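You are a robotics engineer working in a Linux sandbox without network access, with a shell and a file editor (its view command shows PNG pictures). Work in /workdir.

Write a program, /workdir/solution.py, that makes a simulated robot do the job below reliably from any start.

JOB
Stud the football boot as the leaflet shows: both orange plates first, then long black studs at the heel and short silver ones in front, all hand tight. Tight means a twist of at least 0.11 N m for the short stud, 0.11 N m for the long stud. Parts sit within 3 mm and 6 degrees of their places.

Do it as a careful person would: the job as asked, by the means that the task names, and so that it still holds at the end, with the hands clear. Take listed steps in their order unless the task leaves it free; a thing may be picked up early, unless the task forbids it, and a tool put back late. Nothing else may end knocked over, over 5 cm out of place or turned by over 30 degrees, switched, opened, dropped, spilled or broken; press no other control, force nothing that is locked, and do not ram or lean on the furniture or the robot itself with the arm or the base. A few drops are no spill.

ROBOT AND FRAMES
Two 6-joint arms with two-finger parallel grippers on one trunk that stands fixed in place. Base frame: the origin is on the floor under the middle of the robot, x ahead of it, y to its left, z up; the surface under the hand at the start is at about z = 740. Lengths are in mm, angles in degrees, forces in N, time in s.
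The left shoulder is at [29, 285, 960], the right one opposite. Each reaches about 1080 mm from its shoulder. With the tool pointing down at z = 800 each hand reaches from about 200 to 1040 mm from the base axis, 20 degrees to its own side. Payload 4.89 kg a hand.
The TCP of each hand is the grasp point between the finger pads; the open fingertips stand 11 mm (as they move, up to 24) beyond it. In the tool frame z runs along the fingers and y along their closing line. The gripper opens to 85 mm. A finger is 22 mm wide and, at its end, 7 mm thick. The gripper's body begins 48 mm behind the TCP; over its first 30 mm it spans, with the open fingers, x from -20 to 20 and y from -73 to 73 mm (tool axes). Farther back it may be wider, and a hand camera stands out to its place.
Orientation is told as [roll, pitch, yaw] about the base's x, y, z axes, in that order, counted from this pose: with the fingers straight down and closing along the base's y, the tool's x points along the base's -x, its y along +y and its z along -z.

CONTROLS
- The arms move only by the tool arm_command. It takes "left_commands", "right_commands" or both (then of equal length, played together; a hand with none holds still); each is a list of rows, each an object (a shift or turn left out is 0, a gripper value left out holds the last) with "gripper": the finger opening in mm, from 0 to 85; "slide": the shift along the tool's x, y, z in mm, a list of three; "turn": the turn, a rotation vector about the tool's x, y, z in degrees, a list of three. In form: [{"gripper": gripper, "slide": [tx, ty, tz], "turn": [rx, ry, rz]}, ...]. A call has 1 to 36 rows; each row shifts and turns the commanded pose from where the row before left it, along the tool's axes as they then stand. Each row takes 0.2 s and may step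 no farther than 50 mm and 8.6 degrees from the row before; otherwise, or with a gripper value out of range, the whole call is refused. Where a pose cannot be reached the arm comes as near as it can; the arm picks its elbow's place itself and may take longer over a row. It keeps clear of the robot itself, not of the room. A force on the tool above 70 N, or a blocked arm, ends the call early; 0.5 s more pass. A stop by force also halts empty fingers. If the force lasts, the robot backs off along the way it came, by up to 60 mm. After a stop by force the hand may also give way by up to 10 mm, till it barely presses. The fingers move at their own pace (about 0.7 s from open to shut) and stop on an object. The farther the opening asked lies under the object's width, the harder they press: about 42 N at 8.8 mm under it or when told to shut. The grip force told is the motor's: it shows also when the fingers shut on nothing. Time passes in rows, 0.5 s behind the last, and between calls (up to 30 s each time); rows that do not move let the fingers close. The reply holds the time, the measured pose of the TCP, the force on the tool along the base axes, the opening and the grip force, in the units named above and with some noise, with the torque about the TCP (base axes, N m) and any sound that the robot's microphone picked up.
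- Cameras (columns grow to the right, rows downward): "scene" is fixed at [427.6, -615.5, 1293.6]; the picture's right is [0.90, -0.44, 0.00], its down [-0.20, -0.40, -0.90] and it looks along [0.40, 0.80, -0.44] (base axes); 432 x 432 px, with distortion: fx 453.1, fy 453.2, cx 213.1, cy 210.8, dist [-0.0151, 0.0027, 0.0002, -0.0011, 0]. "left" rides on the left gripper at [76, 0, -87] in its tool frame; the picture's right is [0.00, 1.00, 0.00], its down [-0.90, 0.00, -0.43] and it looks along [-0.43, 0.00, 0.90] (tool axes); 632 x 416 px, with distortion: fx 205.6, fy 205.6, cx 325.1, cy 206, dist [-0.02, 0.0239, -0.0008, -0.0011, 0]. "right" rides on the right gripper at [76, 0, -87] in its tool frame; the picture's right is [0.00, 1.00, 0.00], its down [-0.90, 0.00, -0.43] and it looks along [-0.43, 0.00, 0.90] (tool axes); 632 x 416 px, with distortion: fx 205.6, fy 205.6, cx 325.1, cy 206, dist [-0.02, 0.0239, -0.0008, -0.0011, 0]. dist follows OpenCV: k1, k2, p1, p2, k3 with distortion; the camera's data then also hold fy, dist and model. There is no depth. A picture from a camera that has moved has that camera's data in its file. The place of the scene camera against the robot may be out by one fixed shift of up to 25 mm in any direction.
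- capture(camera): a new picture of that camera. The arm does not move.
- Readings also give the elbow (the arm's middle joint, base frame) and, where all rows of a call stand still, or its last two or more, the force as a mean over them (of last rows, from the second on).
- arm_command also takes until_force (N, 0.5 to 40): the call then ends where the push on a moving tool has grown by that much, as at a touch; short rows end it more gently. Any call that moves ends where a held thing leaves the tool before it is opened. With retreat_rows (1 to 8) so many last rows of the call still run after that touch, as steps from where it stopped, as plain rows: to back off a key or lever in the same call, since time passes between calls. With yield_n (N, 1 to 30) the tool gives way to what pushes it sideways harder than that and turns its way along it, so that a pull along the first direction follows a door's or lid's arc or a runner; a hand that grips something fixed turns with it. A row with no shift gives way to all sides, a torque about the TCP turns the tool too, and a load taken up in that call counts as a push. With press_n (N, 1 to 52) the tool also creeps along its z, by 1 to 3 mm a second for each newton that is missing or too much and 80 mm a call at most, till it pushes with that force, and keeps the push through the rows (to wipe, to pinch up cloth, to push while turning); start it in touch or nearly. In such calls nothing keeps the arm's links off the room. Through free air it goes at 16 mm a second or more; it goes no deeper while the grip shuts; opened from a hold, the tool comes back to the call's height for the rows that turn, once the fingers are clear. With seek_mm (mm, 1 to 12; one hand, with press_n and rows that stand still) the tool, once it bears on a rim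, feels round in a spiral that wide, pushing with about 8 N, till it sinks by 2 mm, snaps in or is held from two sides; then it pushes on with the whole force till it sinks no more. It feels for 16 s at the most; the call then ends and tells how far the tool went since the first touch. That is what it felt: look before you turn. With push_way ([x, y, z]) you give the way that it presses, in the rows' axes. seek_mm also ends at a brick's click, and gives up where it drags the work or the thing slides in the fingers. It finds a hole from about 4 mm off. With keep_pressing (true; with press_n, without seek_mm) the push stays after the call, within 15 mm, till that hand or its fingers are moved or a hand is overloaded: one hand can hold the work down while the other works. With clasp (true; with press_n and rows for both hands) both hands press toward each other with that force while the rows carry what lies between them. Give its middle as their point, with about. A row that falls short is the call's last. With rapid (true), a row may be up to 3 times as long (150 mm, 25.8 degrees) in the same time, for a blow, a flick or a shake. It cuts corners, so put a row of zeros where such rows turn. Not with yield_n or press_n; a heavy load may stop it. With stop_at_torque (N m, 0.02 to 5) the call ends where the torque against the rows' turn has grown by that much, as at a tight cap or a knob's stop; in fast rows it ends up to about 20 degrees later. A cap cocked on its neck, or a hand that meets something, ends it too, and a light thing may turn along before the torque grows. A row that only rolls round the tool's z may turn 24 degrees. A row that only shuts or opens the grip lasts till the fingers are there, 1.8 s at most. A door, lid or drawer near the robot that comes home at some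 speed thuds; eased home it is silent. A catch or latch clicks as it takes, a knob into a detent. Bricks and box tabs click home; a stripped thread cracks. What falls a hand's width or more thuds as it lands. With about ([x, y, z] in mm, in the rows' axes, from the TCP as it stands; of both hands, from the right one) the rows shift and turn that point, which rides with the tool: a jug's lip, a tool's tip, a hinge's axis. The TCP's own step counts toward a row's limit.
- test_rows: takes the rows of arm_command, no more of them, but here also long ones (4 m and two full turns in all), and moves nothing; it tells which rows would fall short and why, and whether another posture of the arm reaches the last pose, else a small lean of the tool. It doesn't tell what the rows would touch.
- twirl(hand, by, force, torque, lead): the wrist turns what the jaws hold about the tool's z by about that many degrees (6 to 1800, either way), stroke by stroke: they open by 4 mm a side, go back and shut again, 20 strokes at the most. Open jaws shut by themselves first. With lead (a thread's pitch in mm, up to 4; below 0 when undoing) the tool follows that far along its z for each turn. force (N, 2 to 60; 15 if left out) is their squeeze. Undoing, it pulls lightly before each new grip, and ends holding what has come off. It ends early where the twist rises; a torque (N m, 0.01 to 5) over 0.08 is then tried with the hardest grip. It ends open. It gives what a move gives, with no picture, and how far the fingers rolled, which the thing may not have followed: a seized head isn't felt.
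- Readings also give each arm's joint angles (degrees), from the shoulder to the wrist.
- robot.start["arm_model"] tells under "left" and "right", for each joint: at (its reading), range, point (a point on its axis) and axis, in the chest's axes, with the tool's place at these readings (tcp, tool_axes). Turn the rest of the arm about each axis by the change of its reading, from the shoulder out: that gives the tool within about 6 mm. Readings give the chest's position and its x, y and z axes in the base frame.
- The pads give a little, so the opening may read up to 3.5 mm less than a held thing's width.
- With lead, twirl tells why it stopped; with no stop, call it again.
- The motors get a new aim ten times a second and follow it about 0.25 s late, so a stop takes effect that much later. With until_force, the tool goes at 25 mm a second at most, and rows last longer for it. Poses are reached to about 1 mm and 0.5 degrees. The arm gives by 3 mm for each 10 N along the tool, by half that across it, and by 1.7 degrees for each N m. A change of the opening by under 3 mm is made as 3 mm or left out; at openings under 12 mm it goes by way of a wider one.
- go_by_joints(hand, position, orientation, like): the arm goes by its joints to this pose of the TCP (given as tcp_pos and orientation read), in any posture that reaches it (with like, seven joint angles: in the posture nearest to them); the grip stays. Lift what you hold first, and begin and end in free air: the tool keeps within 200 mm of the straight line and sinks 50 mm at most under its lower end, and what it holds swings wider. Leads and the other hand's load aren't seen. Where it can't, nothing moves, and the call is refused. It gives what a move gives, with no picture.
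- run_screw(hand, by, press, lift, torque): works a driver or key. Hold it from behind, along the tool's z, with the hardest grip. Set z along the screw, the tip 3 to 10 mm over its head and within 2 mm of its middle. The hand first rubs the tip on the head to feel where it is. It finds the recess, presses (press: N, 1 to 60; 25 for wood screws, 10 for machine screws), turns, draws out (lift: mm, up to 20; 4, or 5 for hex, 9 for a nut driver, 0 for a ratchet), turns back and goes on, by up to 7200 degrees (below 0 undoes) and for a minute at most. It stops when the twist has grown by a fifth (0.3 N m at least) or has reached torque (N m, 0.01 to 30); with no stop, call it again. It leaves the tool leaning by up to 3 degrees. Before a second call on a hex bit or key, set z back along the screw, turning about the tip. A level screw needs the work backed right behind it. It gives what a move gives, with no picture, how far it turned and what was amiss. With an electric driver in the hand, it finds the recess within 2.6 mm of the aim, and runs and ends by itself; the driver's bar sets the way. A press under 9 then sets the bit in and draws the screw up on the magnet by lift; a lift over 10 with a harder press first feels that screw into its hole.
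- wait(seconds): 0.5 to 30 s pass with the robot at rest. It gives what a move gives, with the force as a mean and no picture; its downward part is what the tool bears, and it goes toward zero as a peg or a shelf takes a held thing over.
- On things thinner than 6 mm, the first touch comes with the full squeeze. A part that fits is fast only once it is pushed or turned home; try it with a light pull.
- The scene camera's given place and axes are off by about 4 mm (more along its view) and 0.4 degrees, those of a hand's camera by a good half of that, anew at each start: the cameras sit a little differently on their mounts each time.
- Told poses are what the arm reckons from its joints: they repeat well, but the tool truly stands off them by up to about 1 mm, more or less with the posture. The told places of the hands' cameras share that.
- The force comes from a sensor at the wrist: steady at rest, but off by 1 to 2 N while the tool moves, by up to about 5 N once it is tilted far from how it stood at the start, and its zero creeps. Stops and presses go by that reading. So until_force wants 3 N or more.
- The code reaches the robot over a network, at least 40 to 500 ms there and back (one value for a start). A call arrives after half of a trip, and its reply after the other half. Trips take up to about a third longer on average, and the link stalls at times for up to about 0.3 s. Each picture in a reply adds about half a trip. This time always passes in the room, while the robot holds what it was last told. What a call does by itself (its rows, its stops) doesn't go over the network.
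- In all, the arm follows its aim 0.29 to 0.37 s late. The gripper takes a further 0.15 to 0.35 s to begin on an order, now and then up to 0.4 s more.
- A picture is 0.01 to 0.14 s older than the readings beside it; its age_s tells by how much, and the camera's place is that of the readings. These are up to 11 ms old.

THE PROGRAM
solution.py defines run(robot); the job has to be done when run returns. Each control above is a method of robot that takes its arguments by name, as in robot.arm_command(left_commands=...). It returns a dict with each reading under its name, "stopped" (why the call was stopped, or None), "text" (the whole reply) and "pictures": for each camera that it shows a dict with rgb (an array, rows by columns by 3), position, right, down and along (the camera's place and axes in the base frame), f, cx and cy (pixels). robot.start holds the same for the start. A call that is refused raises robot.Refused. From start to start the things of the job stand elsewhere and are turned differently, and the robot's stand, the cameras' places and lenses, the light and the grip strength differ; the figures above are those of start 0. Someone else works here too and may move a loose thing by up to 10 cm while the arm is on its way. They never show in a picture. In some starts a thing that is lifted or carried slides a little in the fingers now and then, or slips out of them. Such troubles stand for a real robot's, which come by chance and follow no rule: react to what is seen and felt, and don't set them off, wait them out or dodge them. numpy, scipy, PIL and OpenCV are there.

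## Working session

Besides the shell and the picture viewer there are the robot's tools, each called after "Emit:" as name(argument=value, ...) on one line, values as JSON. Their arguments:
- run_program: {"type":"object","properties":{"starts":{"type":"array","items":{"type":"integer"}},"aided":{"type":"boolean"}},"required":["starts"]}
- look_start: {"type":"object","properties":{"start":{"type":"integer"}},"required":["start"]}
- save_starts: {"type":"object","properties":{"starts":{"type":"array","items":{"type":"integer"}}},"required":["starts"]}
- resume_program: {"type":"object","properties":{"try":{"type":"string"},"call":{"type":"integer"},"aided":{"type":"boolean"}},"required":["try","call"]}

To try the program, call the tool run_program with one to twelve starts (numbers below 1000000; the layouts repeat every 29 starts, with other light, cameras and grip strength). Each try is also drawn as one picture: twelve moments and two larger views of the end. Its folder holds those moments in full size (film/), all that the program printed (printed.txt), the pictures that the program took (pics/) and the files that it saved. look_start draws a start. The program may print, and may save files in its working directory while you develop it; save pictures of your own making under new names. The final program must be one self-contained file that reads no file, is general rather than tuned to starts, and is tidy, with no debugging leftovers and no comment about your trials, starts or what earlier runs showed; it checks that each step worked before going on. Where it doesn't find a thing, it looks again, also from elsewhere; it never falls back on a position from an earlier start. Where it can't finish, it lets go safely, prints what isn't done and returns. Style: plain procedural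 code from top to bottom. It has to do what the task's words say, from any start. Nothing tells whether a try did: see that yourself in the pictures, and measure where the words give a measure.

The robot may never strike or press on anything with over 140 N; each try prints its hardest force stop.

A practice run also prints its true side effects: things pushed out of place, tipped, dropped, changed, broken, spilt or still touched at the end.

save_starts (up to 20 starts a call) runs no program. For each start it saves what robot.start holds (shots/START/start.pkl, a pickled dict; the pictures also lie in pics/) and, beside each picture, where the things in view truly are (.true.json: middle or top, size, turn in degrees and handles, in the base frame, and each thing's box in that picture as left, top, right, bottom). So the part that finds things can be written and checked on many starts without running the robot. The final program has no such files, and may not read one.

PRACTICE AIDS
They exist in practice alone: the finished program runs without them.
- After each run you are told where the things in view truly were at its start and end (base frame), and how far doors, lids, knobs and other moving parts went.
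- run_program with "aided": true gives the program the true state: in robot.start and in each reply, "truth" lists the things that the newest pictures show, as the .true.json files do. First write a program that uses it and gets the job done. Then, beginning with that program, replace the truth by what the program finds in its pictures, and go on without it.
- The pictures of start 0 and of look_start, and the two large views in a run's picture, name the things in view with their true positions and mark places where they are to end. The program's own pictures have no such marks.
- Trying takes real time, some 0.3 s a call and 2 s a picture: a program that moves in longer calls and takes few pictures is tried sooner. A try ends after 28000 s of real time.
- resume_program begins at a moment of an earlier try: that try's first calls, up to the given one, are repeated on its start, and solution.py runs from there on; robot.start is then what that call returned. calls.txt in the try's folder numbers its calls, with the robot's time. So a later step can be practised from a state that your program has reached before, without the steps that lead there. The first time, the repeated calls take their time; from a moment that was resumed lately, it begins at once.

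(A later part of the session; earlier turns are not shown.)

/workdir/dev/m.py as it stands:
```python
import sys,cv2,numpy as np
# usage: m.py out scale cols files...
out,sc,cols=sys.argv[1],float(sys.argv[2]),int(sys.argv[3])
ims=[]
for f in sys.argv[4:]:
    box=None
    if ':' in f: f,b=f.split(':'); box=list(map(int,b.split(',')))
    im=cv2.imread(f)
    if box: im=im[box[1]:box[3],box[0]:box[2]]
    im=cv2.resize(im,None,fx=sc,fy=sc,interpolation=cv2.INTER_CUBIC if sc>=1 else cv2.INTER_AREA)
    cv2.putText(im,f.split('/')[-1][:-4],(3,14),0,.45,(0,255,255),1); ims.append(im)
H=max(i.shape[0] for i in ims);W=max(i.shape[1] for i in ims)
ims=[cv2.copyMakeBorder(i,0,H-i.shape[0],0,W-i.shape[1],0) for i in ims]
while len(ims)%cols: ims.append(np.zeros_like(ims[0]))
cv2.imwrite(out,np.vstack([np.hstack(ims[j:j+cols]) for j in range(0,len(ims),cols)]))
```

Emit:
run_program(starts=[134,135,136,137,138,139,140,141,142,143,147,156], aided=false)

```text
start 134: the program ran to its end; ended at 1346 s after 603 calls; force stops 0; side effects: none; picture: runs/037_start134/film.png
truly, at the start (base frame, mm): forefoot plate middle [729.0, 305.0, 768.0], turned -106.0 degrees; heel plate middle [828.0, 277.0, 762.0], turned -106.0 degrees; short stud middle [750.0, -189.0, 765.0], turned -99.0 degrees; short stud middle [735.0, -288.0, 765.0], turned -99.0 degrees; short stud middle [843.0, -187.0, 750.0], turned -165.0 degrees; short stud middle [796.0, -247.0, 765.0], turned -99.0 degrees; long stud middle [742.0, -238.0, 768.0], turned -99.0 degrees; long stud middle [788.0, -296.0, 768.0], turned -99.0 degrees; stud holder middle [769.0, -243.0, 750.0], turned -99.0 degrees
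truly, at the end (base frame, mm): forefoot plate middle [837.0, -12.0, 898.0], turned -90.0 degrees; heel plate middle [839.0, 132.0, 892.0], turned -90.0 degrees; short stud middle [864.0, 17.0, 900.0], turned -132.0 degrees; short stud middle [811.0, -41.0, 900.0], turned -132.0 degrees; short stud middle [857.0, -41.0, 900.0], turned 91.0 degrees; short stud middle [810.0, 17.0, 900.0], turned -109.0 degrees; long stud middle [819.0, 132.0, 903.0], turned -124.0 degrees; long stud middle [859.0, 132.0, 903.0], turned -108.0 degrees
The short stud in socket 3 bears 0.23 N m.
The short stud in socket 4 bears 0.18 N m.
The short stud in socket 5 bears 0.22 N m.
The short stud in socket 6 bears 0.22 N m.
The long stud in socket 1 bears 0.20 N m.
The long stud in socket 2 bears 0.20 N m.
Both plates are on and all six studs are tight.

start 135: the program ran to its end; ended at 1695 s after 682 calls; force stops 0; side effects: none; picture: runs/037_start135/film.png
truly, at the start (base frame, mm): forefoot plate middle [781.0, 266.0, 768.0], turned -69.0 degrees; heel plate middle [877.0, 304.0, 762.0], turned -69.0 degrees; short stud middle [730.0, -157.0, 765.0], turned -54.0 degrees; short stud middle [789.0, -238.0, 765.0], turned -54.0 degrees; short stud middle [767.0, -80.0, 750.0], turned -90.0 degrees; short stud middle [803.0, -166.0, 765.0], turned -54.0 degrees; long stud middle [759.0, -198.0, 768.0], turned -54.0 degrees; long stud middle [833.0, -206.0, 768.0], turned -54.0 degrees; stud holder middle [781.0, -182.0, 750.0], turned -54.0 degrees
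truly, at the end (base frame, mm): forefoot plate middle [872.0, -47.0, 898.0], turned -90.0 degrees; heel plate middle [874.0, 97.0, 892.0], turned -90.0 degrees; short stud middle [846.0, -76.0, 900.0], turned -100.0 degrees; short stud middle [899.0, -18.0, 900.0], turned -91.0 degrees; short stud middle [892.0, -76.0, 900.0], turned -61.0 degrees; short stud middle [845.0, -18.0, 900.0], turned -74.0 degrees; long stud middle [894.0, 97.0, 903.0], turned -95.0 degrees; long stud middle [854.0, 97.0, 903.0], turned -78.0 degrees; rail rest middle [377.0, 719.0, 749.0], turned -45.0 degrees
The short stud in socket 3 bears 0.22 N m.
The short stud in socket 4 bears 0.14 N m.
The short stud in socket 5 bears 0.23 N m.
The short stud in socket 6 bears 0.19 N m.
The long stud in socket 1 bears 0.20 N m.
The long stud in socket 2 bears 0.18 N m.
Both plates are on and all six studs are tight.

start 136: the program ran to its end; ended at 1612 s after 664 calls; force stops 0; side effects: none; picture: runs/037_start136/film.png
truly, at the start (base frame, mm): forefoot plate middle [683.0, 234.0, 768.0], turned -113.0 degrees; heel plate middle [778.0, 195.0, 762.0], turned -113.0 degrees; short stud middle [731.0, -222.0, 765.0], turned -122.0 degrees; short stud middle [678.0, -307.0, 765.0], turned -122.0 degrees; short stud middle [777.0, -251.0, 765.0], turned -122.0 degrees; short stud middle [750.0, -294.0, 765.0], turned -122.0 degrees; long stud middle [704.0, -265.0, 768.0], turned -122.0 degrees; long stud middle [723.0, -336.0, 768.0], turned -122.0 degrees; plate rest middle [724.0, 218.0, 750.0], turned -113.0 degrees; stud holder middle [727.0, -279.0, 750.0], turned -122.0 degrees
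truly, at the end (base frame, mm): forefoot plate middle [836.0, -83.0, 898.0], turned -90.0 degrees; heel plate middle [839.0, 61.0, 892.0], turned -90.0 degrees; short stud middle [811.0, -111.0, 900.0], turned -167.0 degrees; short stud middle [864.0, -53.0, 900.0], turned -158.0 degrees; short stud middle [810.0, -53.0, 900.0], turned -135.0 degrees; short stud middle [857.0, -111.0, 900.0], turned 9.0 degrees; long stud middle [819.0, 62.0, 903.0], turned -136.0 degrees; long stud middle [859.0, 62.0, 903.0], turned -138.0 degrees; rail rest middle [342.0, 684.0, 749.0], turned -45.0 degrees
The short stud for socket 3: stopped in row 11 (right hand): the held thing left the tool; the commanded pose is now the measured one.
The short stud in socket 3 bears 0.22 N m.
The short stud for socket 4: there is no free place to put it down.
The short stud in socket 4 bears 0.23 N m.
The short stud for socket 5: there is no free place to put it down.
The short stud in socket 5 bears 0.22 N m.
The short stud in socket 6 bears 0.20 N m.
The long stud in socket 1 bears 0.19 N m.
The long stud in socket 2 bears 0.18 N m.
Both plates are on and all six studs are tight.

start 137: the program ran to its end; ended at 1418 s after 607 calls; force stops 0; side effects: none; picture: runs/037_start137/film.png
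truly, at the start (base frame, mm): forefoot plate middle [729.0, 417.0, 768.0], turned -96.0 degrees; heel plate middle [831.0, 407.0, 762.0], turned -96.0 degrees; short stud middle [656.0, -1.0, 765.0], turned -72.0 degrees; short stud middle [687.0, -96.0, 765.0], turned -72.0 degrees; short stud middle [905.0, -3.0, 750.0], turned 153.0 degrees; short stud middle [723.0, -32.0, 765.0], turned -72.0 degrees; long stud middle [672.0, -49.0, 768.0], turned -72.0 degrees; long stud middle [738.0, -80.0, 768.0], turned -72.0 degrees; stud holder middle [697.0, -41.0, 750.0], turned -72.0 degrees; plate rest middle [774.0, 413.0, 750.0], turned -96.0 degrees
truly, at the end (base frame, mm): forefoot plate middle [837.0, 129.0, 898.0], turned -90.0 degrees; heel plate middle [838.0, 274.0, 892.0], turned -90.0 degrees; short stud middle [864.0, 159.0, 900.0], turned -110.0 degrees; short stud middle [857.0, 101.0, 900.0], turned 22.0 degrees; short stud middle [811.0, 101.0, 900.0], turned 75.0 degrees; short stud middle [810.0, 159.0, 900.0], turned -109.0 degrees; long stud middle [859.0, 274.0, 903.0], turned -125.0 degrees; long stud middle [819.0, 274.0, 903.0], turned -96.0 degrees
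The short stud in socket 3 bears 0.21 N m.
The short stud in socket 4 bears 0.21 N m.
The short stud for socket 5: stopped in row 17 (left hand): the held thing left the tool; the commanded pose is now the measured one.
The short stud in socket 5 bears 0.24 N m.
The short stud in socket 6 bears 0.20 N m.
The long stud in socket 1 bears 0.21 N m.
The long stud in socket 2 bears 0.22 N m.
Both plates are on and all six studs are tight.

start 138: the program ran to its end; ended at 1392 s after 548 calls; force stops 0; side effects: none; picture: runs/037_start138/film.png
truly, at the start (base frame, mm): forefoot plate middle [797.0, 260.0, 768.0], turned -84.0 degrees; heel plate middle [899.0, 272.0, 762.0], turned -84.0 degrees; short stud middle [707.0, -212.0, 765.0], turned -74.0 degrees; short stud middle [734.0, -308.0, 765.0], turned -74.0 degrees; short stud middle [867.0, -181.0, 750.0], turned -145.0 degrees; short stud middle [773.0, -245.0, 765.0], turned -74.0 degrees; long stud middle [720.0, -260.0, 768.0], turned -74.0 degrees; long stud middle [786.0, -294.0, 768.0], turned -74.0 degrees; stud holder middle [747.0, -253.0, 750.0], turned -74.0 degrees
truly, at the end (base frame, mm): forefoot plate middle [800.0, -47.0, 898.0], turned -90.0 degrees; heel plate middle [803.0, 97.0, 892.0], turned -90.0 degrees; short stud middle [775.0, -76.0, 900.0], turned -115.0 degrees; short stud middle [828.0, -18.0, 900.0], turned -109.0 degrees; short stud middle [821.0, -76.0, 900.0], turned 62.0 degrees; short stud middle [774.0, -18.0, 900.0], turned -111.0 degrees; long stud middle [823.0, 97.0, 903.0], turned -102.0 degrees; long stud middle [783.0, 97.0, 903.0], turned -157.0 degrees
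The short stud in socket 3 bears 0.21 N m.
The short stud in socket 4 bears 0.23 N m.
The short stud in socket 5 bears 0.21 N m.
The short stud in socket 6 bears 0.21 N m.
The long stud in socket 1 bears 0.18 N m.
The long stud in socket 2 bears 0.19 N m.
Both plates are on and all six studs are tight.

start 139: the program ran to its end; ended at 1312 s after 555 calls; force stops 0; side effects: none; picture: runs/037_start139/film.png
truly, at the start (base frame, mm): forefoot plate middle [679.0, 292.0, 768.0], turned -66.0 degrees; heel plate middle [772.0, 334.0, 762.0], turned -66.0 degrees; short stud middle [826.0, -97.0, 765.0], turned -100.0 degrees; short stud middle [809.0, -195.0, 765.0], turned -100.0 degrees; short stud middle [879.0, -106.0, 765.0], turned -100.0 degrees; short stud middle [871.0, -155.0, 765.0], turned -100.0 degrees; long stud middle [817.0, -146.0, 768.0], turned -100.0 degrees; long stud middle [862.0, -204.0, 768.0], turned -100.0 degrees
truly, at the end (base frame, mm): forefoot plate middle [801.0, 23.0, 898.0], turned -90.0 degrees; heel plate middle [803.0, 168.0, 892.0], turned -90.0 degrees; short stud middle [821.0, -5.0, 900.0], turned -167.0 degrees; short stud middle [774.0, 53.0, 900.0], turned -104.0 degrees; short stud middle [828.0, 53.0, 900.0], turned 167.0 degrees; short stud middle [775.0, -5.0, 900.0], turned -139.0 degrees; long stud middle [823.0, 168.0, 903.0], turned -128.0 degrees; long stud middle [783.0, 168.0, 903.0], turned -117.0 degrees
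The heel plate: stopped in row 3 (left hand): the held thing left the tool; the commanded pose is now the measured one.
The short stud in socket 3 bears 0.22 N m.
The short stud in socket 4 bears 0.20 N m.
The short stud in socket 5 bears 0.23 N m.
The short stud in socket 6 bears 0.22 N m.
The long stud in socket 1 bears 0.19 N m.
The long stud in socket 2 bears 0.20 N m.
Both plates are on and all six studs are tight.

start 140: the program ran to its end; ended at 1128 s after 543 calls; force stops 0; side effects: none; picture: runs/037_start140/film.png
truly, at the start (base frame, mm): forefoot plate middle [813.0, 174.0, 768.0], turned -66.0 degrees; heel plate middle [907.0, 216.0, 762.0], turned -66.0 degrees; short stud middle [817.0, -282.0, 765.0], turned -111.0 degrees; short stud middle [781.0, -375.0, 765.0], turned -111.0 degrees; short stud middle [867.0, -301.0, 765.0], turned -111.0 degrees; short stud middle [849.0, -348.0, 765.0], turned -111.0 degrees; long stud middle [799.0, -328.0, 768.0], turned -111.0 degrees; long stud middle [831.0, -394.0, 768.0], turned -111.0 degrees; plate rest middle [853.0, 193.0, 750.0], turned -66.0 degrees; stud holder middle [824.0, -338.0, 750.0], turned -111.0 degrees
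truly, at the end (base frame, mm): forefoot plate middle [836.0, -83.0, 898.0], turned -90.0 degrees; heel plate middle [839.0, 62.0, 892.0], turned -90.0 degrees; short stud middle [810.0, -53.0, 900.0], turned -147.0 degrees; short stud middle [811.0, -111.0, 900.0], turned -143.0 degrees; short stud middle [864.0, -53.0, 900.0], turned -147.0 degrees; short stud middle [857.0, -111.0, 900.0], turned -122.0 degrees; long stud middle [859.0, 62.0, 903.0], turned -127.0 degrees; long stud middle [819.0, 62.0, 903.0], turned -120.0 degrees
The short stud in socket 3 bears 0.23 N m.
The short stud in socket 4 bears 0.19 N m.
The short stud in socket 5 bears 0.24 N m.
The short stud in socket 6 bears 0.22 N m.
The long stud in socket 1 bears 0.18 N m.
The long stud in socket 2 bears 0.19 N m.
Both plates are on and all six studs are tight.

start 141: the program ran to its end; ended at 1384 s after 549 calls; force stops 0; side effects: none; picture: runs/037_start141/film.png
truly, at the start (base frame, mm): forefoot plate middle [799.0, 499.0, 768.0], turned -87.0 degrees; heel plate middle [901.0, 505.0, 762.0], turned -87.0 degrees; short stud middle [708.0, 17.0, 765.0], turned -68.0 degrees; short stud middle [745.0, -76.0, 765.0], turned -68.0 degrees; short stud middle [897.0, 107.0, 750.0], turned -22.0 degrees; short stud middle [777.0, -10.0, 765.0], turned -68.0 degrees; long stud middle [727.0, -30.0, 768.0], turned -68.0 degrees; long stud middle [795.0, -56.0, 768.0], turned -68.0 degrees; stud holder middle [752.0, -20.0, 750.0], turned -68.0 degrees
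truly, at the end (base frame, mm): forefoot plate middle [836.0, 200.0, 898.0], turned -90.0 degrees; heel plate middle [838.0, 345.0, 892.0], turned -90.0 degrees; short stud middle [857.0, 171.0, 900.0], turned -106.0 degrees; short stud middle [864.0, 229.0, 900.0], turned -98.0 degrees; short stud middle [811.0, 171.0, 900.0], turned -166.0 degrees; short stud middle [810.0, 229.0, 900.0], turned -104.0 degrees; long stud middle [859.0, 344.0, 903.0], turned -90.0 degrees; long stud middle [819.0, 344.0, 903.0], turned -90.0 degrees
The short stud in socket 3 bears 0.21 N m.
The short stud in socket 4 bears 0.20 N m.
The short stud in socket 5 bears 0.21 N m.
The short stud in socket 6 bears 0.22 N m.
The long stud in socket 1 bears 0.20 N m.
The long stud in socket 2 bears 0.21 N m.
Both plates are on and all six studs are tight.

start 142: the program ran to its end; ended at 1852 s after 859 calls; force stops 0; side effects: none; picture: runs/037_start142/film.png
truly, at the start (base frame, mm): forefoot plate middle [750.0, 287.0, 768.0], turned -54.0 degrees; heel plate middle [832.0, 348.0, 762.0], turned -54.0 degrees; short stud middle [682.0, -183.0, 765.0], turned -64.0 degrees; short stud middle [725.0, -273.0, 765.0], turned -64.0 degrees; short stud middle [748.0, -121.0, 750.0], turned -177.0 degrees; short stud middle [752.0, -204.0, 765.0], turned -64.0 degrees; long stud middle [704.0, -228.0, 768.0], turned -64.0 degrees; long stud middle [774.0, -249.0, 768.0], turned -64.0 degrees; plate rest middle [785.0, 314.0, 750.0], turned -54.0 degrees; stud holder middle [728.0, -216.0, 750.0], turned -64.0 degrees
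truly, at the end (base frame, mm): forefoot plate middle [836.0, -12.0, 898.0], turned -90.0 degrees; heel plate middle [838.0, 133.0, 892.0], turned -90.0 degrees; short stud middle [857.0, -41.0, 900.0], turned -89.0 degrees; short stud middle [864.0, 17.0, 900.0], turned -91.0 degrees; short stud middle [811.0, -41.0, 900.0], turned 108.0 degrees; short stud middle [810.0, 17.0, 900.0], turned -78.0 degrees; long stud middle [819.0, 132.0, 903.0], turned -88.0 degrees; long stud middle [859.0, 132.0, 903.0], turned -94.0 degrees
The short stud in socket 3 bears 0.23 N m.
The short stud in socket 4 bears 0.18 N m.
The short stud in socket 5 bears 0.19 N m.
The short stud for socket 6: stopped in row 17 (right hand): the held thing left the tool; the commanded pose is now the measured one.
The short stud for socket 6: there is no free place to put it down.
The short stud for socket 6: there is no free place to put it down.
The short stud for socket 6: there is no free place to put it down.
The short stud for socket 6: there is no free place to put it down.
The short stud for socket 6: stopped in row 5 (right hand): the held thing left the tool; the commanded pose is now the measured one.
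The short stud in socket 6 bears 0.23 N m.
The long stud in socket 1 bears 0.17 N m.
The long stud in socket 2 bears 0.17 N m.
Both plates are on and all six studs are tight.

start 143: the program ran to its end; ended at 1260 s after 546 calls; force stops 0; side effects: none; picture: runs/037_start143/film.png
truly, at the start (base frame, mm): forefoot plate middle [688.0, 270.0, 768.0], turned -98.0 degrees; heel plate middle [790.0, 256.0, 762.0], turned -98.0 degrees; short stud middle [698.0, -199.0, 765.0], turned -79.0 degrees; short stud middle [716.0, -297.0, 765.0], turned -79.0 degrees; short stud middle [751.0, -189.0, 765.0], turned -79.0 degrees; short stud middle [760.0, -238.0, 765.0], turned -79.0 degrees; long stud middle [707.0, -248.0, 768.0], turned -79.0 degrees; long stud middle [769.0, -287.0, 768.0], turned -79.0 degrees; plate rest middle [732.0, 265.0, 750.0], turned -98.0 degrees
truly, at the end (base frame, mm): forefoot plate middle [800.0, -48.0, 898.0], turned -90.0 degrees; heel plate middle [804.0, 97.0, 892.0], turned -90.0 degrees; short stud middle [821.0, -76.0, 900.0], turned -119.0 degrees; short stud middle [775.0, -76.0, 900.0], turned -114.0 degrees; short stud middle [774.0, -18.0, 900.0], turned -121.0 degrees; short stud middle [828.0, -18.0, 900.0], turned -117.0 degrees; long stud middle [823.0, 97.0, 903.0], turned -105.0 degrees; long stud middle [783.0, 97.0, 903.0], turned -101.0 degrees
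The short stud in socket 3 bears 0.22 N m.
The short stud in socket 4 bears 0.21 N m.
The short stud in socket 5 bears 0.23 N m.
The short stud in socket 6 bears 0.19 N m.
The long stud in socket 1 bears 0.20 N m.
The long stud in socket 2 bears 0.22 N m.
Both plates are on and all six studs are tight.

start 147: the program ran to its end; ended at 2248 s after 977 calls; force stops 0; side effects: none; picture: runs/037_start147/film.png
truly, at the start (base frame, mm): forefoot plate middle [797.0, 382.0, 768.0], turned -67.0 degrees; heel plate middle [891.0, 423.0, 762.0], turned -67.0 degrees; short stud middle [737.0, -60.0, 765.0], turned -59.0 degrees; short stud middle [789.0, -146.0, 765.0], turned -59.0 degrees; short stud middle [841.0, 4.0, 749.0], turned 120.0 degrees; short stud middle [809.0, -75.0, 765.0], turned -59.0 degrees; long stud middle [763.0, -103.0, 768.0], turned -59.0 degrees; long stud middle [835.0, -118.0, 768.0], turned -59.0 degrees; plate rest middle [838.0, 400.0, 750.0], turned -67.0 degrees
truly, at the end (base frame, mm): forefoot plate middle [871.0, 94.0, 898.0], turned -90.0 degrees; heel plate middle [873.0, 238.0, 892.0], turned -90.0 degrees; short stud middle [845.0, 123.0, 900.0], turned -96.0 degrees; short stud middle [846.0, 65.0, 900.0], turned -108.0 degrees; short stud middle [892.0, 65.0, 900.0], turned 39.0 degrees; short stud middle [899.0, 123.0, 900.0], turned 24.0 degrees; long stud middle [854.0, 238.0, 903.0], turned -83.0 degrees; long stud middle [894.0, 238.0, 903.0], turned -92.0 degrees
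The forefoot plate: stopped in row 2 (left hand): the held thing left the tool; the commanded pose is now the measured one.
The heel plate: stopped in row 16 (left hand): the held thing left the tool; the commanded pose is now the measured one.
The heel plate: the fingers missed it.
The short stud in socket 3 bears 0.23 N m.
The short stud for socket 4: stopped in row 14 (left hand): the held thing left the tool; the commanded pose is now the measured one.
The short stud for socket 4: the fingers met something on their way to it.
The short stud for socket 4: the fingers met something on their way to it.
The short stud for socket 4: the fingers met something on their way to it.
The short stud for socket 4: the fingers met something on their way to it.
The short stud for socket 4: the fingers met something on their way to it.
The short stud in socket 4 bears 0.18 N m.
The short stud in socket 5 bears 0.19 N m.
The short stud in socket 6 bears 0.19 N m.
The long stud in socket 1 bears 0.20 N m.
The long stud in socket 2 bears 0.19 N m.
Both plates are on and all six studs are tight.

start 156: the program ran to its end; ended at 1550 s after 653 calls; force stops 0; side effects: none; picture: runs/037_start156/film.png
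truly, at the start (base frame, mm): forefoot plate middle [718.0, 148.0, 768.0], turned -84.0 degrees; heel plate middle [820.0, 160.0, 762.0], turned -84.0 degrees; short stud middle [789.0, -228.0, 765.0], turned -87.0 degrees; short stud middle [794.0, -328.0, 765.0], turned -87.0 degrees; short stud middle [843.0, -226.0, 765.0], turned -87.0 degrees; short stud middle [845.0, -276.0, 765.0], turned -87.0 degrees; long stud middle [791.0, -278.0, 768.0], turned -87.0 degrees; long stud middle [880.0, -309.0, 751.0], turned -33.0 degrees; stud holder middle [818.0, -277.0, 750.0], turned -87.0 degrees; plate rest middle [763.0, 154.0, 750.0], turned -84.0 degrees
truly, at the end (base frame, mm): forefoot plate middle [871.0, -118.0, 898.0], turned -90.0 degrees; heel plate middle [873.0, 26.0, 892.0], turned -90.0 degrees; short stud middle [845.0, -89.0, 900.0], turned -108.0 degrees; short stud middle [846.0, -147.0, 900.0], turned -126.0 degrees; short stud middle [892.0, -147.0, 900.0], turned 161.0 degrees; short stud middle [899.0, -89.0, 900.0], turned -125.0 degrees; long stud middle [854.0, 26.0, 903.0], turned -111.0 degrees; long stud middle [894.0, 26.0, 903.0], turned -65.0 degrees
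The short stud in socket 3 bears 0.20 N m.
The short stud in socket 4 bears 0.13 N m.
The short stud in socket 5 bears 0.22 N m.
The short stud in socket 6 bears 0.19 N m.
The long stud in socket 1 bears 0.21 N m.
The long stud in socket 2 bears 0.17 N m.
Both plates are on and all six studs are tight.
```

```bash
cd /workdir/runs && for s in 136 142; do echo == $s; grep -n "TROUBLE\|plan\|   stud\|capture\|draw" 037_start$s/log.txt | cut -c1-150 | grep -B9 -A4 "no free" | head -70; done
```

```text
== 136
143:   stud short [777.7, -251.2, 768.0] [776.6, -251.6, 761.2, 0.0, 0.0] [(149, 33.2), (180, 31.1), (114, 23.6), (27, 19.8), (98, 19.8), (0, 18.5), (
144:   plan -0.9 True right [776.8, -251.1, 785.9, 2.8, 0.0] [776.8, -251.1, 760.0, 2.8, 0.0] [0.0, 0.0, 25.9] 328.0
149:#121 capture right
229:#189 capture right
235:#194 capture right
239:#198 capture right
240:   stud short [753.2, -366.6, 750.0] [756.0, -372.9, 750.8, 285.0, 98.0] [(98, 41.9), (114, 35.8), (149, 31.5), (27, 29.0), (0, 28.4), (180, 27.1)
241:   plan 167.7 False right [755.2, -369.9, 770.0, -67.2, 24.0] [756.5, -373.1, 749.9, -67.2, 98.1] [5.1, 0.0, 19.7] 0.0
246:#203 capture right
252:TROUBLE The short stud for socket 4 there is no free place to put it down
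261:#216 capture right
267:#221 capture right
271:#225 capture right
272:   stud short [677.0, -303.4, 768.0] [677.3, -307.0, 761.1, 0.0, 0.0] [(149, 34.6), (180, 30.2), (114, 22.5), (98, 21.2), (27, 18.1), (0, 17.2), (
273:   plan -0.9 True right [677.3, -306.7, 785.9, -1.9, 0.0] [677.3, -306.7, 760.0, -1.9, 0.0] [0.0, 0.0, 25.9] 328.0
278:#230 capture right
349:#290 capture right
355:#295 capture right
359:#299 capture right
360:   stud short [754.7, -366.5, 750.0] [756.9, -372.9, 750.7, 282.0, 98.0] [(98, 42.5), (114, 35.8), (149, 31.6), (0, 28.9), (27, 28.6), (180, 28.4)
361:   plan 173.7 False right [756.4, -369.7, 770.0, -67.2, 24.0] [757.8, -372.8, 749.9, -67.2, 98.1] [5.1, 0.0, 19.7] 0.0
366:#304 capture right
372:TROUBLE The short stud for socket 5 there is no free place to put it down
381:#317 capture right
387:#322 capture right
391:#326 capture right
392:   stud short [755.5, -365.0, 750.0] [757.3, -372.6, 750.7, 285.0, 98.0] [(98, 38.3), (149, 31.8), (114, 30.1), (27, 29.0), (180, 28.9), (0, 26.7)
== 142
447:#373 capture right
451:#377 capture right
452:   stud short [686.2, -226.5, 768.0] [703.4, -231.7, 775.6, 327.0, 98.0] [(114, 11.4), (98, 10.6), (27, 6.1), (149, 5.8), (0, 5.4), (180, 3.0), (9
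456:#381 capture right
462:#386 capture right
466:#390 capture right
467:   stud short [838.8, -95.8, 750.0] [837.4, -95.6, 755.8, 342.0, 149.0] [(149, 41.7), (114, 31.3), (27, 29.1), (0, 26.4), (98, 26.0), (180, 20.1),
468:   plan 300.0 False right [824.4, -97.7, 768.4, 13.5, 40.0] [837.3, -94.6, 755.5, 13.5, 152.9] [-1.8, -0.0, 18.4] 0.0
473:#395 capture right
479:TROUBLE The short stud for socket 6 there is no free place to put it down
488:#408 capture right
492:#411 capture right
498:#416 capture right
502:#420 capture right
503:   stud short [838.9, -94.2, 750.0] [837.2, -96.2, 755.6, 348.0, 149.0] [(149, 39.2), (114, 26.3), (98, 25.0), (27, 25.0), (0, 21.9), (180, 17.4),
504:   plan 292.6 False left [820.4, -97.0, 767.3, 4.7, 40.0] [837.3, -95.6, 755.5, 4.7, 150.1] [-5.4, 0.0, 20.0] 0.0
510:#426 capture left
516:TROUBLE The short stud for socket 6 there is no free place to put it down
526:#440 capture right
530:#443 capture right
536:#448 capture right
540:#452 capture right
541:   stud short [837.2, -94.2, 750.0] [837.6, -96.6, 755.9, 348.0, 149.0] [(149, 40.8), (114, 29.6), (27, 26.4), (98, 25.1), (0, 22.8), (180, 17.8),
542:   plan 289.4 False left [820.5, -97.0, 767.3, 4.7, 40.0] [837.5, -95.6, 755.4, 4.7, 149.7] [-5.4, -0.0, 20.0] 0.0
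547:#457 capture left
553:TROUBLE The short stud for socket 6 there is no free place to put it down
563:#471 capture right
568:#475 capture right
571:#478 capture right
572:   stud short [874.1, 29.8, 898.0] [862.9, 17.7, 895.0, 0.0, 0.0] [(0, 36.8), (149, 34.2), (27, 31.1), (114, 30.6), (180, 29.3), (98, 28.6)] 2
576:#482 capture right
582:#487 capture right
586:#491 capture right
587:   stud short [837.2, -94.2, 750.0] [837.7, -95.9, 755.6, 351.0, 149.0] [(149, 42.4), (114, 31.4), (27, 30.0), (98, 27.3), (0, 24.5), (180, 19.5),
588:   plan 289.4 False left [820.7, -97.0, 767.3, 4.7, 40.0] [837.6, -95.6, 755.4, 4.7, 149.7] [-5.4, 0.0, 20.0] 0.0
593:#496 capture left
599:TROUBLE The short stud for socket 6 there is no free place to put it down
609:#510 capture right
613:#513 capture right
619:#518 capture right
623:#522 capture right
```

```bash
cd /workdir/runs && grep -n "TROUBLE\|plan\|   stud\|draw\|refit" 037_start147/log.txt | cut -c1-170 | sed -n 1,60p; grep -h "twists" 037_start{135,156}/log.txt 036_start{123,132,133}/log.txt | grep -v "lean 0" | cut -c1-200
```

```text
38:   plan {'hand': 'left', 'name': 'forefoot', 'reverse': np.False_, 'offset': array([ 0. ,  0. , 30.9]), 'angle': np.float64(0.0)} [795.8, 381.6, 760.0, -66.6, 0.0]
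45:   refit forefoot [0.0, -0.47, 0.0, 0.12, 0.0] 0.22
55:TROUBLE The forefoot plate stopped in row 2 (left hand): the held thing left the tool; the commanded pose is now the measured one
66:   plan {'hand': 'left', 'name': 'forefoot', 'reverse': np.False_, 'offset': array([ 0. ,  0. , 30.9]), 'angle': np.float64(0.0)} [870.7, 92.7, 890.0, -89.4, 0.0]
72:   refit forefoot [-0.66, 0.56, 0.0, 0.38, 0.0] 0.2
96:   plan {'hand': 'left', 'name': 'heel', 'reverse': np.False_, 'offset': array([ 0. ,  0. , 22.7]), 'angle': np.float64(0.0)} [890.9, 423.2, 760.0, 23.4, 0.0]
103:   refit heel [0.09, -0.09, 0.0, 0.12, 0.0] 0.21
109:TROUBLE The heel plate stopped in row 16 (left hand): the held thing left the tool; the commanded pose is now the measured one
125:   plan {'hand': 'left', 'name': 'heel', 'reverse': np.False_, 'offset': array([ 0. ,  0. , 22.7]), 'angle': np.float64(0.0)} [872.7, 259.3, 895.0, 1.1, 0.0]
131:   refit heel [-1.78, -0.75, 0.0, -0.38, 0.0] 0.29
135:TROUBLE The heel plate the fingers missed it
150:   plan {'hand': 'left', 'name': 'heel', 'reverse': np.False_, 'offset': array([ 0. ,  0. , 22.7]), 'angle': np.float64(0.0)} [873.1, 273.8, 890.0, 0.9, 0.0]
156:   refit heel [0.0, 0.38, 0.0, 0.25, 0.0] 0.31
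188:   stud short [735.6, -60.3, 768.0] [737.4, -60.2, 760.1, 0.0, 0.0] [(149, 35.1), (180, 30.7), (114, 23.7), (0, 22.1), (98, 21.7), (27, 21.3), (0, 39.9), (149, 35.0),
189:   plan 2.1 True left [737.6, -60.4, 785.9, -26.1, 0.0] [737.6, -60.4, 760.0, -26.1, 0.0] [0.0, 0.0, 25.9] 328.0
196:   refit short [0.0, 0.2, 0.0, 0.0, 0.0] 39.7 False
279:   stud short [809.1, -75.4, 768.0] [809.9, -75.6, 759.9, 0.0, 0.0] [(149, 32.2), (180, 27.4), (98, 21.7), (114, 20.2), (0, 18.3), (27, 17.1), (0, 37.1), (149, 32.2),
280:   plan 2.1 True left [809.9, -75.6, 785.9, -24.9, 0.0] [809.9, -75.6, 760.0, -24.9, 0.0] [0.0, 0.0, 25.9] 328.0
287:   refit short [-0.7, 0.5, 0.0, 0.0, 0.0] 38.2 False
294:TROUBLE The short stud for socket 4 stopped in row 14 (left hand): the held thing left the tool; the commanded pose is now the measured one
313:   stud short [833.4, -18.8, 750.0] [834.6, -19.8, 755.3, 0.0, 180.0] [(180, 46.2), (27, 37.6), (149, 36.0), (114, 33.6), (0, 32.8), (98, 29.7), (27, 30.1), (0, 28.2)
314:   plan 262.9 False right [826.5, -25.2, 769.3, 33.5, 32.0] [835.0, -19.6, 755.0, 33.5, 180.0] [-1.1, -0.0, 17.5] 0.0
320:   refit short [1.0, 0.0, 0.0, 0.0, 0.0] 31.4 True
345:   stud short [841.8, -0.4, 750.0] [847.6, 4.3, 750.2, 33.0, 98.0] [(98, 37.3), (27, 33.9), (114, 33.4), (180, 32.9), (149, 30.7), (0, 26.3), (27, 18.2), (98, 17.1), 
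346:   plan 138.0 False right [835.6, -3.2, 768.3, 33.0, 24.0] [847.4, 4.5, 749.9, 33.0, 98.0] [-5.4, -0.0, 22.5] 0.0
352:   refit short [0.9, -0.3, 0.0, 0.0, 0.0] 35.5 False
377:   stud short [691.6, 145.6, 750.0] [691.8, 152.7, 751.8, 123.0, 98.0] [(98, 30.0), (114, 30.0), (180, 29.6), (149, 29.3), (27, 28.3), (0, 21.7), (27, 17.4), (114, 17
378:   plan 133.7 False right [698.6, 141.7, 768.0, -59.0, -32.0] [691.7, 153.3, 749.9, -59.0, -98.0] [1.8, -0.0, 22.5] 0.0
385:   refit short [-0.2, -0.3, 0.0, 0.0, 0.0] 38.1 False
410:   stud short [679.0, 194.7, 750.0] [678.5, 201.3, 750.5, 105.0, 98.0] [(98, 34.0), (27, 29.7), (180, 28.7), (149, 28.5), (114, 28.5), (0, 24.7), (27, 18.5), (98, 18.
411:   plan 134.1 False right [681.9, 188.3, 768.0, -75.0, -32.0] [678.5, 201.3, 749.9, -75.0, -98.0] [1.8, -0.0, 22.5] 0.0
418:   refit short [-0.7, -0.8, 0.0, 0.0, 0.0] 31.6 False
443:   stud short [686.9, 148.9, 750.0] [691.1, 148.3, 744.9, 360.0, 27.0] [(27, 38.1), (149, 34.8), (180, 32.6), (114, 30.5), (0, 30.1), (98, 29.9), (0, 18.4), (27, 18.4
444:   plan 15.6 True left [684.5, 148.3, 768.3, -180.0, -24.0] [691.3, 148.3, 744.7, -180.0, -27.0] [-3.4, -0.0, 24.3] 187.4
450:   refit short [-1.2, 0.9, 0.0, 0.0, 0.0] 36.1 False
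453:TROUBLE The short stud for socket 4 the fingers met something on their way to it
470:   stud short [686.9, 147.2, 750.0] [691.1, 148.2, 745.3, 3.0, 27.0] [(27, 36.9), (149, 34.7), (180, 32.4), (114, 30.7), (0, 29.9), (98, 29.1), (27, 18.8), (0, 17.2),
471:   plan 18.1 True left [684.7, 148.2, 768.4, 0.0, 32.0] [691.1, 148.2, 744.7, 0.0, 27.0] [7.2, -0.0, 23.5] 187.4
477:   refit short [-1.3, 0.8, 0.0, 0.0, 0.0] 37.6 False
480:TROUBLE The short stud for socket 4 the fingers met something on their way to it
497:   stud short [686.8, 145.6, 750.0] [691.3, 147.7, 745.1, -6.0, 27.0] [(27, 37.3), (149, 35.5), (180, 29.6), (114, 28.6), (0, 28.3), (98, 26.5), (27, 18.0), (0, 15.8)
498:   plan 22.6 True left [680.4, 148.1, 767.7, -179.0, -8.0] [691.3, 148.3, 744.7, -179.0, -27.0] [7.7, -0.0, 24.3] 171.8
504:   refit short [-1.0, 0.5, 0.0, 0.0, 0.0] 35.8 False
507:TROUBLE The short stud for socket 4 the fingers met something on their way to it
524:   stud short [686.9, 148.8, 750.0] [690.9, 147.8, 745.2, 360.0, 27.0] [(27, 37.7), (149, 35.5), (180, 32.0), (114, 30.1), (0, 29.2), (98, 28.1), (27, 17.7), (98, 15.
525:   plan 29.4 True left [681.0, 145.2, 768.3, 17.9, 24.0] [691.1, 148.4, 744.7, 17.9, 25.9] [-0.1, -0.0, 25.9] 93.7
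531:   refit short [-0.5, 1.0, 0.0, 0.0, 0.0] 37.6 False
534:TROUBLE The short stud for socket 4 the fingers met something on their way to it
551:   stud short [686.8, 148.8, 750.0] [691.0, 148.2, 744.8, 0.0, 27.0] [(27, 38.8), (149, 34.7), (180, 31.9), (0, 29.4), (98, 29.4), (114, 29.3), (27, 18.0), (0, 17.5),
552:   plan 31.0 True left [684.1, 146.2, 768.6, -162.1, -16.0] [691.0, 148.4, 744.7, -162.1, -25.9] [0.3, -0.0, 25.0] 171.8
558:   refit short [-0.6, 0.2, 0.0, 0.0, 0.0] 35.5 False
561:TROUBLE The short stud for socket 4 the fingers met something on their way to it
578:   stud short [694.7, 120.2, 750.0] [693.5, 124.7, 744.5, 117.0, 27.0] [(27, 37.8), (149, 34.5), (180, 31.9), (114, 29.7), (0, 28.3), (98, 28.2), (27, 21.6), (98, 15.
579:   plan 13.3 True left [696.2, 118.4, 768.3, -66.0, -24.0] [693.4, 124.6, 744.7, -66.0, -27.0] [-3.4, 0.0, 24.3] 187.4
585:   refit short [-0.2, 0.3, 0.0, 0.0, 0.0] 32.9 False
669:   stud short [787.9, -148.9, 768.0] [789.2, -146.4, 760.9, 0.0, 0.0] [(149, 36.0), (180, 30.0), (98, 25.1), (0, 24.1), (27, 21.4), (114, 20.8), (0, 40.9), (149, 31.3
670:   plan 14.7 True left [786.2, -144.2, 787.2, -29.5, 8.0] [789.2, -145.9, 760.0, -29.5, 0.0] [0.3, -0.0, 27.4] 265.5
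677:   refit short [0.4, -0.2, 0.0, 0.0, 0.0] 39.4 False
776:   stud short [752.0, -111.3, 768.0] [763.4, -104.0, 761.1, 0.0, 0.0] [(114, 13.8), (98, 10.0), (27, 7.1), (149, 6.4), (0, 4.5), (180, 3.9), (0, 37.8), (98, 33.1), (1
792:   stud short [849.5, -105.5, 768.0] [837.0, -118.9, 762.3, 231.0, 149.0] [(149, 30.0), (114, 29.8), (98, 26.7), (0, 25.4), (27, 25.1), (180, 24.5), (98, 21.3), (114,
   twists [0.01, 0.19, 0.16, 0.1, 0.12, 0.16, -0.05, 0.15] 0.001 -0.035 proud 0.37 lean 12.0
   twists [0.08, 0.17, 0.2, 0.16, 0.13, 0.21, 0.18, 0.22] -0.011 -0.007 proud -0.01 lean 6.0
   twists [0.13, 0.05, 0.18, 0.15, 0.18, 0.16, 0.19, 0.18] 0.009 -0.003 proud -0.01 lean 6.0
   twists [0.08, 0.14, 0.19, 0.11, 0.12, 0.13, 0.16, 0.17] 0.009 -0.004 proud -0.01 lean 6.0
   twists [0.04, 0.15, 0.16, 0.15, 0.14, 0.19, 0.18, 0.19] 0.03 0.001 proud -0.01 lean 12.0
   twists [-0.03, 0.13, 0.1, 0.13, 0.17, 0.13, 0.12, 0.13] -0.02 -0.018 proud -1.2 lean 6.0
   twists [0.0, 0.16, 0.12, 0.13, 0.11, 0.18, 0.12, 0.07] -0.01 -0.048 proud 0.0 lean 12.0
   twists [-0.01, 0.15, 0.17, 0.13, 0.19, 0.13, 0.18, 0.18] 0.022 0.012 proud 0.4 lean 12.0
   twists [-0.02, 0.18, 0.14, 0.16, 0.16, 0.12, 0.18, 0.16] 0.018 -0.001 proud 0.4 lean 12.0
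   twists [0.03, 0.13, 0.14, 0.13, 0.17, 0.13, 0.18, 0.17] -0.016 0.008 proud 0.6 lean 12.0
```

```bash
cd /workdir/runs && sed -n 444,456p 037_start147/log.txt | cut -c1-260; sed -n 474,481p 037_start147/log.txt | cut -c1-260; sed -n 555,562p 037_start147/log.txt | cut -c1-260; echo; sed -n 241,260p 037_start136/log.txt | cut -c1-200; cat ../dev/t2.py | head -40
```

```text
   plan 15.6 True left [684.5, 148.3, 768.3, -180.0, -24.0] [691.3, 148.3, 744.7, -180.0, -27.0] [-3.4, -0.0, 24.3] 187.4
#366 t807.9 r n31  [418.8, -546.6, 1146.4] [0.2, 0.2, 0.0] F [-0.3, 0.5, 0.2] T [-0.07, -0.03, 0.03] g 50.4 0.1 
#367 t813.6 l n25  [672.3, 147.6, 965.1] [0.1, 24.0, 179.9] F [-0.3, -1.1, 0.1] T [0.08, -0.03, 0.03] g 32.0 0.0 
#368 t815.8 l n7  [671.8, 147.9, 842.7] [0.2, 24.0, 180.0] F [-0.7, -1.6, -0.1] T [0.16, -0.09, 0.07] g 32.0 0.1 
#369 t818.9 l n4 {'until_force': 12.0} [671.7, 147.8, 793.9] [0.2, 24.0, 180.0] F [-0.3, -1.0, -0.2] T [0.08, -0.06, 0.03] g 32.0 0.0 
#370 capture left
   refit short [-1.2, 0.9, 0.0, 0.0, 0.0] 36.1 False
#371 t820.4 l n3  [676.0, 148.3, 783.3] [0.2, 24.0, 180.0] F [0.1, -1.3, -0.4] T [0.11, -0.01, 0.06] g 32.0 0.0 
#372 t822.2 l n8 {'until_force': 4.0} [679.0, 148.8, 777.6] [0.2, 24.0, -180.0] F [-0.6, -1.4, 0.0] T [0.12, -0.07, 0.07] g 32.0 0.1 STOP stopped in row 6 (left hand): the force on the tool changed by as much as was asked; the commanded pose now lies on the ro
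TROUBLE The short stud for socket 4 the fingers met something on their way to it
#373 t825.1 l n11  [672.2, 147.2, 964.5] [0.2, 24.0, 180.0] F [0.3, -0.5, -0.9] T [0.0, -0.02, -0.01] g 32.0 0.0 
#374 t830.9 l n25  [420.4, 546.4, 1148.5] [-0.2, 0.1, -0.3] F [-0.6, -0.3, 1.0] T [0.05, -0.1, -0.01] g 32.0 0.1 
#375 t836.0 r n22  [681.4, 154.1, 999.4] [-0.1, -0.2, 33.6] F [0.6, -0.4, -0.2] T [0.04, 0.08, 0.02] g 50.4 0.1 
#390 t874.9 l n7  [670.3, 149.9, 841.7] [0.2, -32.1, 0.0] F [0.9, -2.1, -0.5] T [0.19, 0.08, 0.14] g 32.0 0.0 
#391 t878.1 l n4 {'until_force': 12.0} [670.1, 147.8, 791.9] [0.2, -32.1, 0.0] F [0.6, -2.0, 0.5] T [0.18, 0.1, 0.13] g 32.0 0.0 
#392 capture left
   refit short [-1.3, 0.8, 0.0, 0.0, 0.0] 37.6 False
#393 t879.6 l n3  [675.5, 148.6, 782.4] [0.2, -32.1, 0.0] F [0.5, -1.9, -0.3] T [0.17, 0.02, 0.13] g 32.0 0.0 
#394 t881.5 l n9 {'until_force': 4.0} [678.9, 148.8, 777.0] [0.1, -32.1, 0.0] F [0.7, -2.0, -0.3] T [0.17, 0.01, 0.12] g 32.0 0.0 STOP stopped in row 6 (left hand): the force on the tool changed by as much as was asked; the commanded pose now lies on the row's
TROUBLE The short stud for socket 4 the fingers met something on their way to it
#395 t884.5 l n11  [670.3, 147.4, 964.6] [0.2, -32.1, 0.0] F [0.4, -1.6, -0.6] T [0.12, -0.02, 0.08] g 32.0 0.0 
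#456 t1054.1 l n7  [676.1, 143.9, 843.1] [0.0, 16.0, -162.3] F [-0.1, -1.1, -0.6] T [0.13, -0.03, 0.04] g 32.0 0.0 
#457 t1057.2 l n4 {'until_force': 12.0} [676.3, 144.1, 794.7] [0.0, 16.0, -162.3] F [0.0, -0.6, -0.4] T [0.05, -0.03, 0.03] g 32.0 0.1 
#458 capture left
   refit short [-0.6, 0.2, 0.0, 0.0, 0.0] 35.5 False
#459 t1058.7 l n3  [678.3, 145.1, 783.9] [0.0, 16.0, -162.3] F [0.0, -0.9, -0.8] T [0.11, -0.03, 0.01] g 32.0 0.1 
#460 t1060.3 l n8 {'until_force': 4.0} [680.4, 145.9, 779.9] [0.0, 16.0, -162.3] F [-0.1, -1.1, -0.7] T [0.14, -0.05, 0.04] g 32.0 0.0 STOP stopped in row 5 (left hand): the force on the tool changed by as much as was asked; the commanded pose now lies on the 
TROUBLE The short stud for socket 4 the fingers met something on their way to it
#461 t1063.2 l n11  [675.5, 144.1, 965.3] [0.0, 16.0, -162.3] F [-0.3, -1.4, -1.0] T [0.17, -0.08, 0.03] g 32.0 0.0 

   plan 167.7 False right [755.2, -369.9, 770.0, -67.2, 24.0] [756.5, -373.1, 749.9, -67.2, 98.1] [5.1, 0.0, 19.7] 0.0
#199 t464.7 r n33  [751.8, -359.0, 965.7] [-0.4, -23.9, -66.8] F [-0.3, 0.5, 0.7] T [-0.06, -0.04, 0.0] g 50.5 0.1 
#200 t466.3 r n1  [751.7, -359.1, 965.6] [-0.1, -24.3, -67.0] F [-0.5, 0.4, 0.7] T [-0.04, -0.06, 0.01] g 32.5 0.0 
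#201 t468.7 r n7  [751.5, -359.1, 844.7] [-0.1, -24.3, -66.9] F [-0.3, 0.4, 1.4] T [-0.01, -0.02, 0.01] g 32.5 0.1 
#202 t472.1 r n4 {'until_force': 12.0} [751.6, -359.2, 796.0] [-0.1, -24.3, -66.9] F [-0.8, 0.8, 1.3] T [-0.08, -0.07, 0.03] g 32.5 0.1 
#203 capture right
   refit short [0.5, -0.5, 0.0, 0.0, 0.0] 35.2 True
#204 t474.3 r n3  [753.4, -364.8, 785.1] [-0.1, -24.3, -66.9] F [-0.6, 0.8, 1.2] T [-0.06, -0.05, 0.02] g 32.5 0.1 
#205 t476.9 r n8 {'until_force': 4.0} [756.4, -370.1, 770.7] [-0.1, -24.3, -66.9] F [-0.8, 1.1, 0.5] T [-0.15, -0.09, 0.02] g 32.5 0.1 
#206 t478.7 r n1  [756.4, -370.1, 770.8] [-0.4, -23.9, -66.8] F [-0.7, 0.8, 0.9] T [-0.08, -0.07, 0.02] g 18.8 35.7 
#207 t480.3 r n3  [756.4, -370.0, 780.9] [-0.4, -23.9, -66.8] F [-0.3, 0.3, -0.2] T [-0.09, -0.04, 0.0] g 18.8 36.0 
TROUBLE The short stud for socket 4 there is no free place to put it down
#208 t482.0 r n1  [756.5, -370.0, 781.0] [-0.4, -23.9, -66.8] F [-0.5, 0.5, 0.2] T [-0.1, -0.05, 0.0] g 18.8 35.5 
#209 t483.7 r n1  [756.5, -370.0, 781.0] [-0.4, -23.9, -66.8] F [-0.3, 0.4, -0.1] T [-0.1, -0.04, 0.0] g 18.8 35.7 
#210 t486.0 r n21 {'until_force': 4.0} [756.2, -370.6, 770.7] [0.4, -24.0, -67.1] F [0.2, 0.9, 2.0] T [-0.09, 0.05, -0.03] g 18.8 36.0 STOP stopped in row 7 (right hand): the force on the tool changed
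#211 t487.6 r n1  [756.2, -370.6, 770.7] [0.4, -24.0, -67.1] F [0.2, 1.0, 1.2] T [-0.09, 0.06, -0.03] g 32.5 0.0 
#212 t491.0 r n12  [750.6, -358.8, 964.3] [-0.2, -24.0, -67.3] F [-0.4, 0.7, 0.0] T [-0.14, -0.04, -0.01] g 32.5 0.1 
#213 t494.0 r n10  [705.7, -411.4, 999.6] [0.0, 0.2, -11.6] F [-0.9, -0.2, -0.8] T [0.04, -0.14, 0.01] g 32.5 0.1 
#214 t496.0 r n1  [705.7, -411.3, 999.6] [0.0, 0.2, -11.7] F [-0.7, -0.2, -0.7] T [0.05, -0.1, 0.02] g 84.7 0.1 
#215 t497.4 r n2  [705.7, -411.2, 999.6] [0.0, 0.2, -11.7] F [-0.8, -0.2, -0.5] T [0.04, -0.13, 0.01] g 84.7 0.1 
exec(open('/workdir/dev/t1.py').read().split("if __name__")[0])
def rect(view, frame, z, half, res=0.2):
    xs=np.arange(-half[0],half[0]+1e-6,res); ys=np.arange(half[1],-half[1]-1e-6,-res)
    X,Y=np.meshgrid(xs,ys); P=placed(np.c_[X.ravel(),Y.ravel(),0*X.ravel()],[frame[0],frame[1],z,frame[3],0])
    uv=project(view,P).reshape(*X.shape,2).astype(np.float32)
    im=cv2.remap(view['rgb'],uv[...,0],uv[...,1],cv2.INTER_CUBIC).clip(0,255).astype(np.uint8)
    return im
def grid(im,half,res=0.2,step=10):
    im=im.copy()
    for x in range(-(half[0]//step)*step,half[0]+1,step):
        for y in range(-(half[1]//step)*step,half[1]+1,step):
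            cv2.drawMarker(im,(int(round((x+half[0])/res)),int(round((half[1]-y)/res))),(0,255,255) if x or y else (255,0,255),0,5)
    return im
R1=R0(); R1.start=pickle.load(open('/workdir/shots/0/start.pkl','rb')); begin(R1); S0=dict(STATE)
def loadv(f):
    STATE.update(S0)
    r=pickle.load(open(f,'rb')); STATE.update(r['state']); STATE.update({'boot':np.append(STATE['boot'],0)[:5]} if 'boot' in STATE else {}); STATE['reply']=r['reply']; ('boot' in STATE) and note_boot(STATE['boot']); v=as_view(r['picture'],r['hand']); v['truth']=r['truth']; return v
```

```bash
cd /workdir && python3 dev/m.py v/a.png 1 2 runs/037_start147/v_370.png runs/037_start147/v_392.png runs/037_start147/v_458.png runs/037_start136/v_189.png
```

```text
(no output)
```

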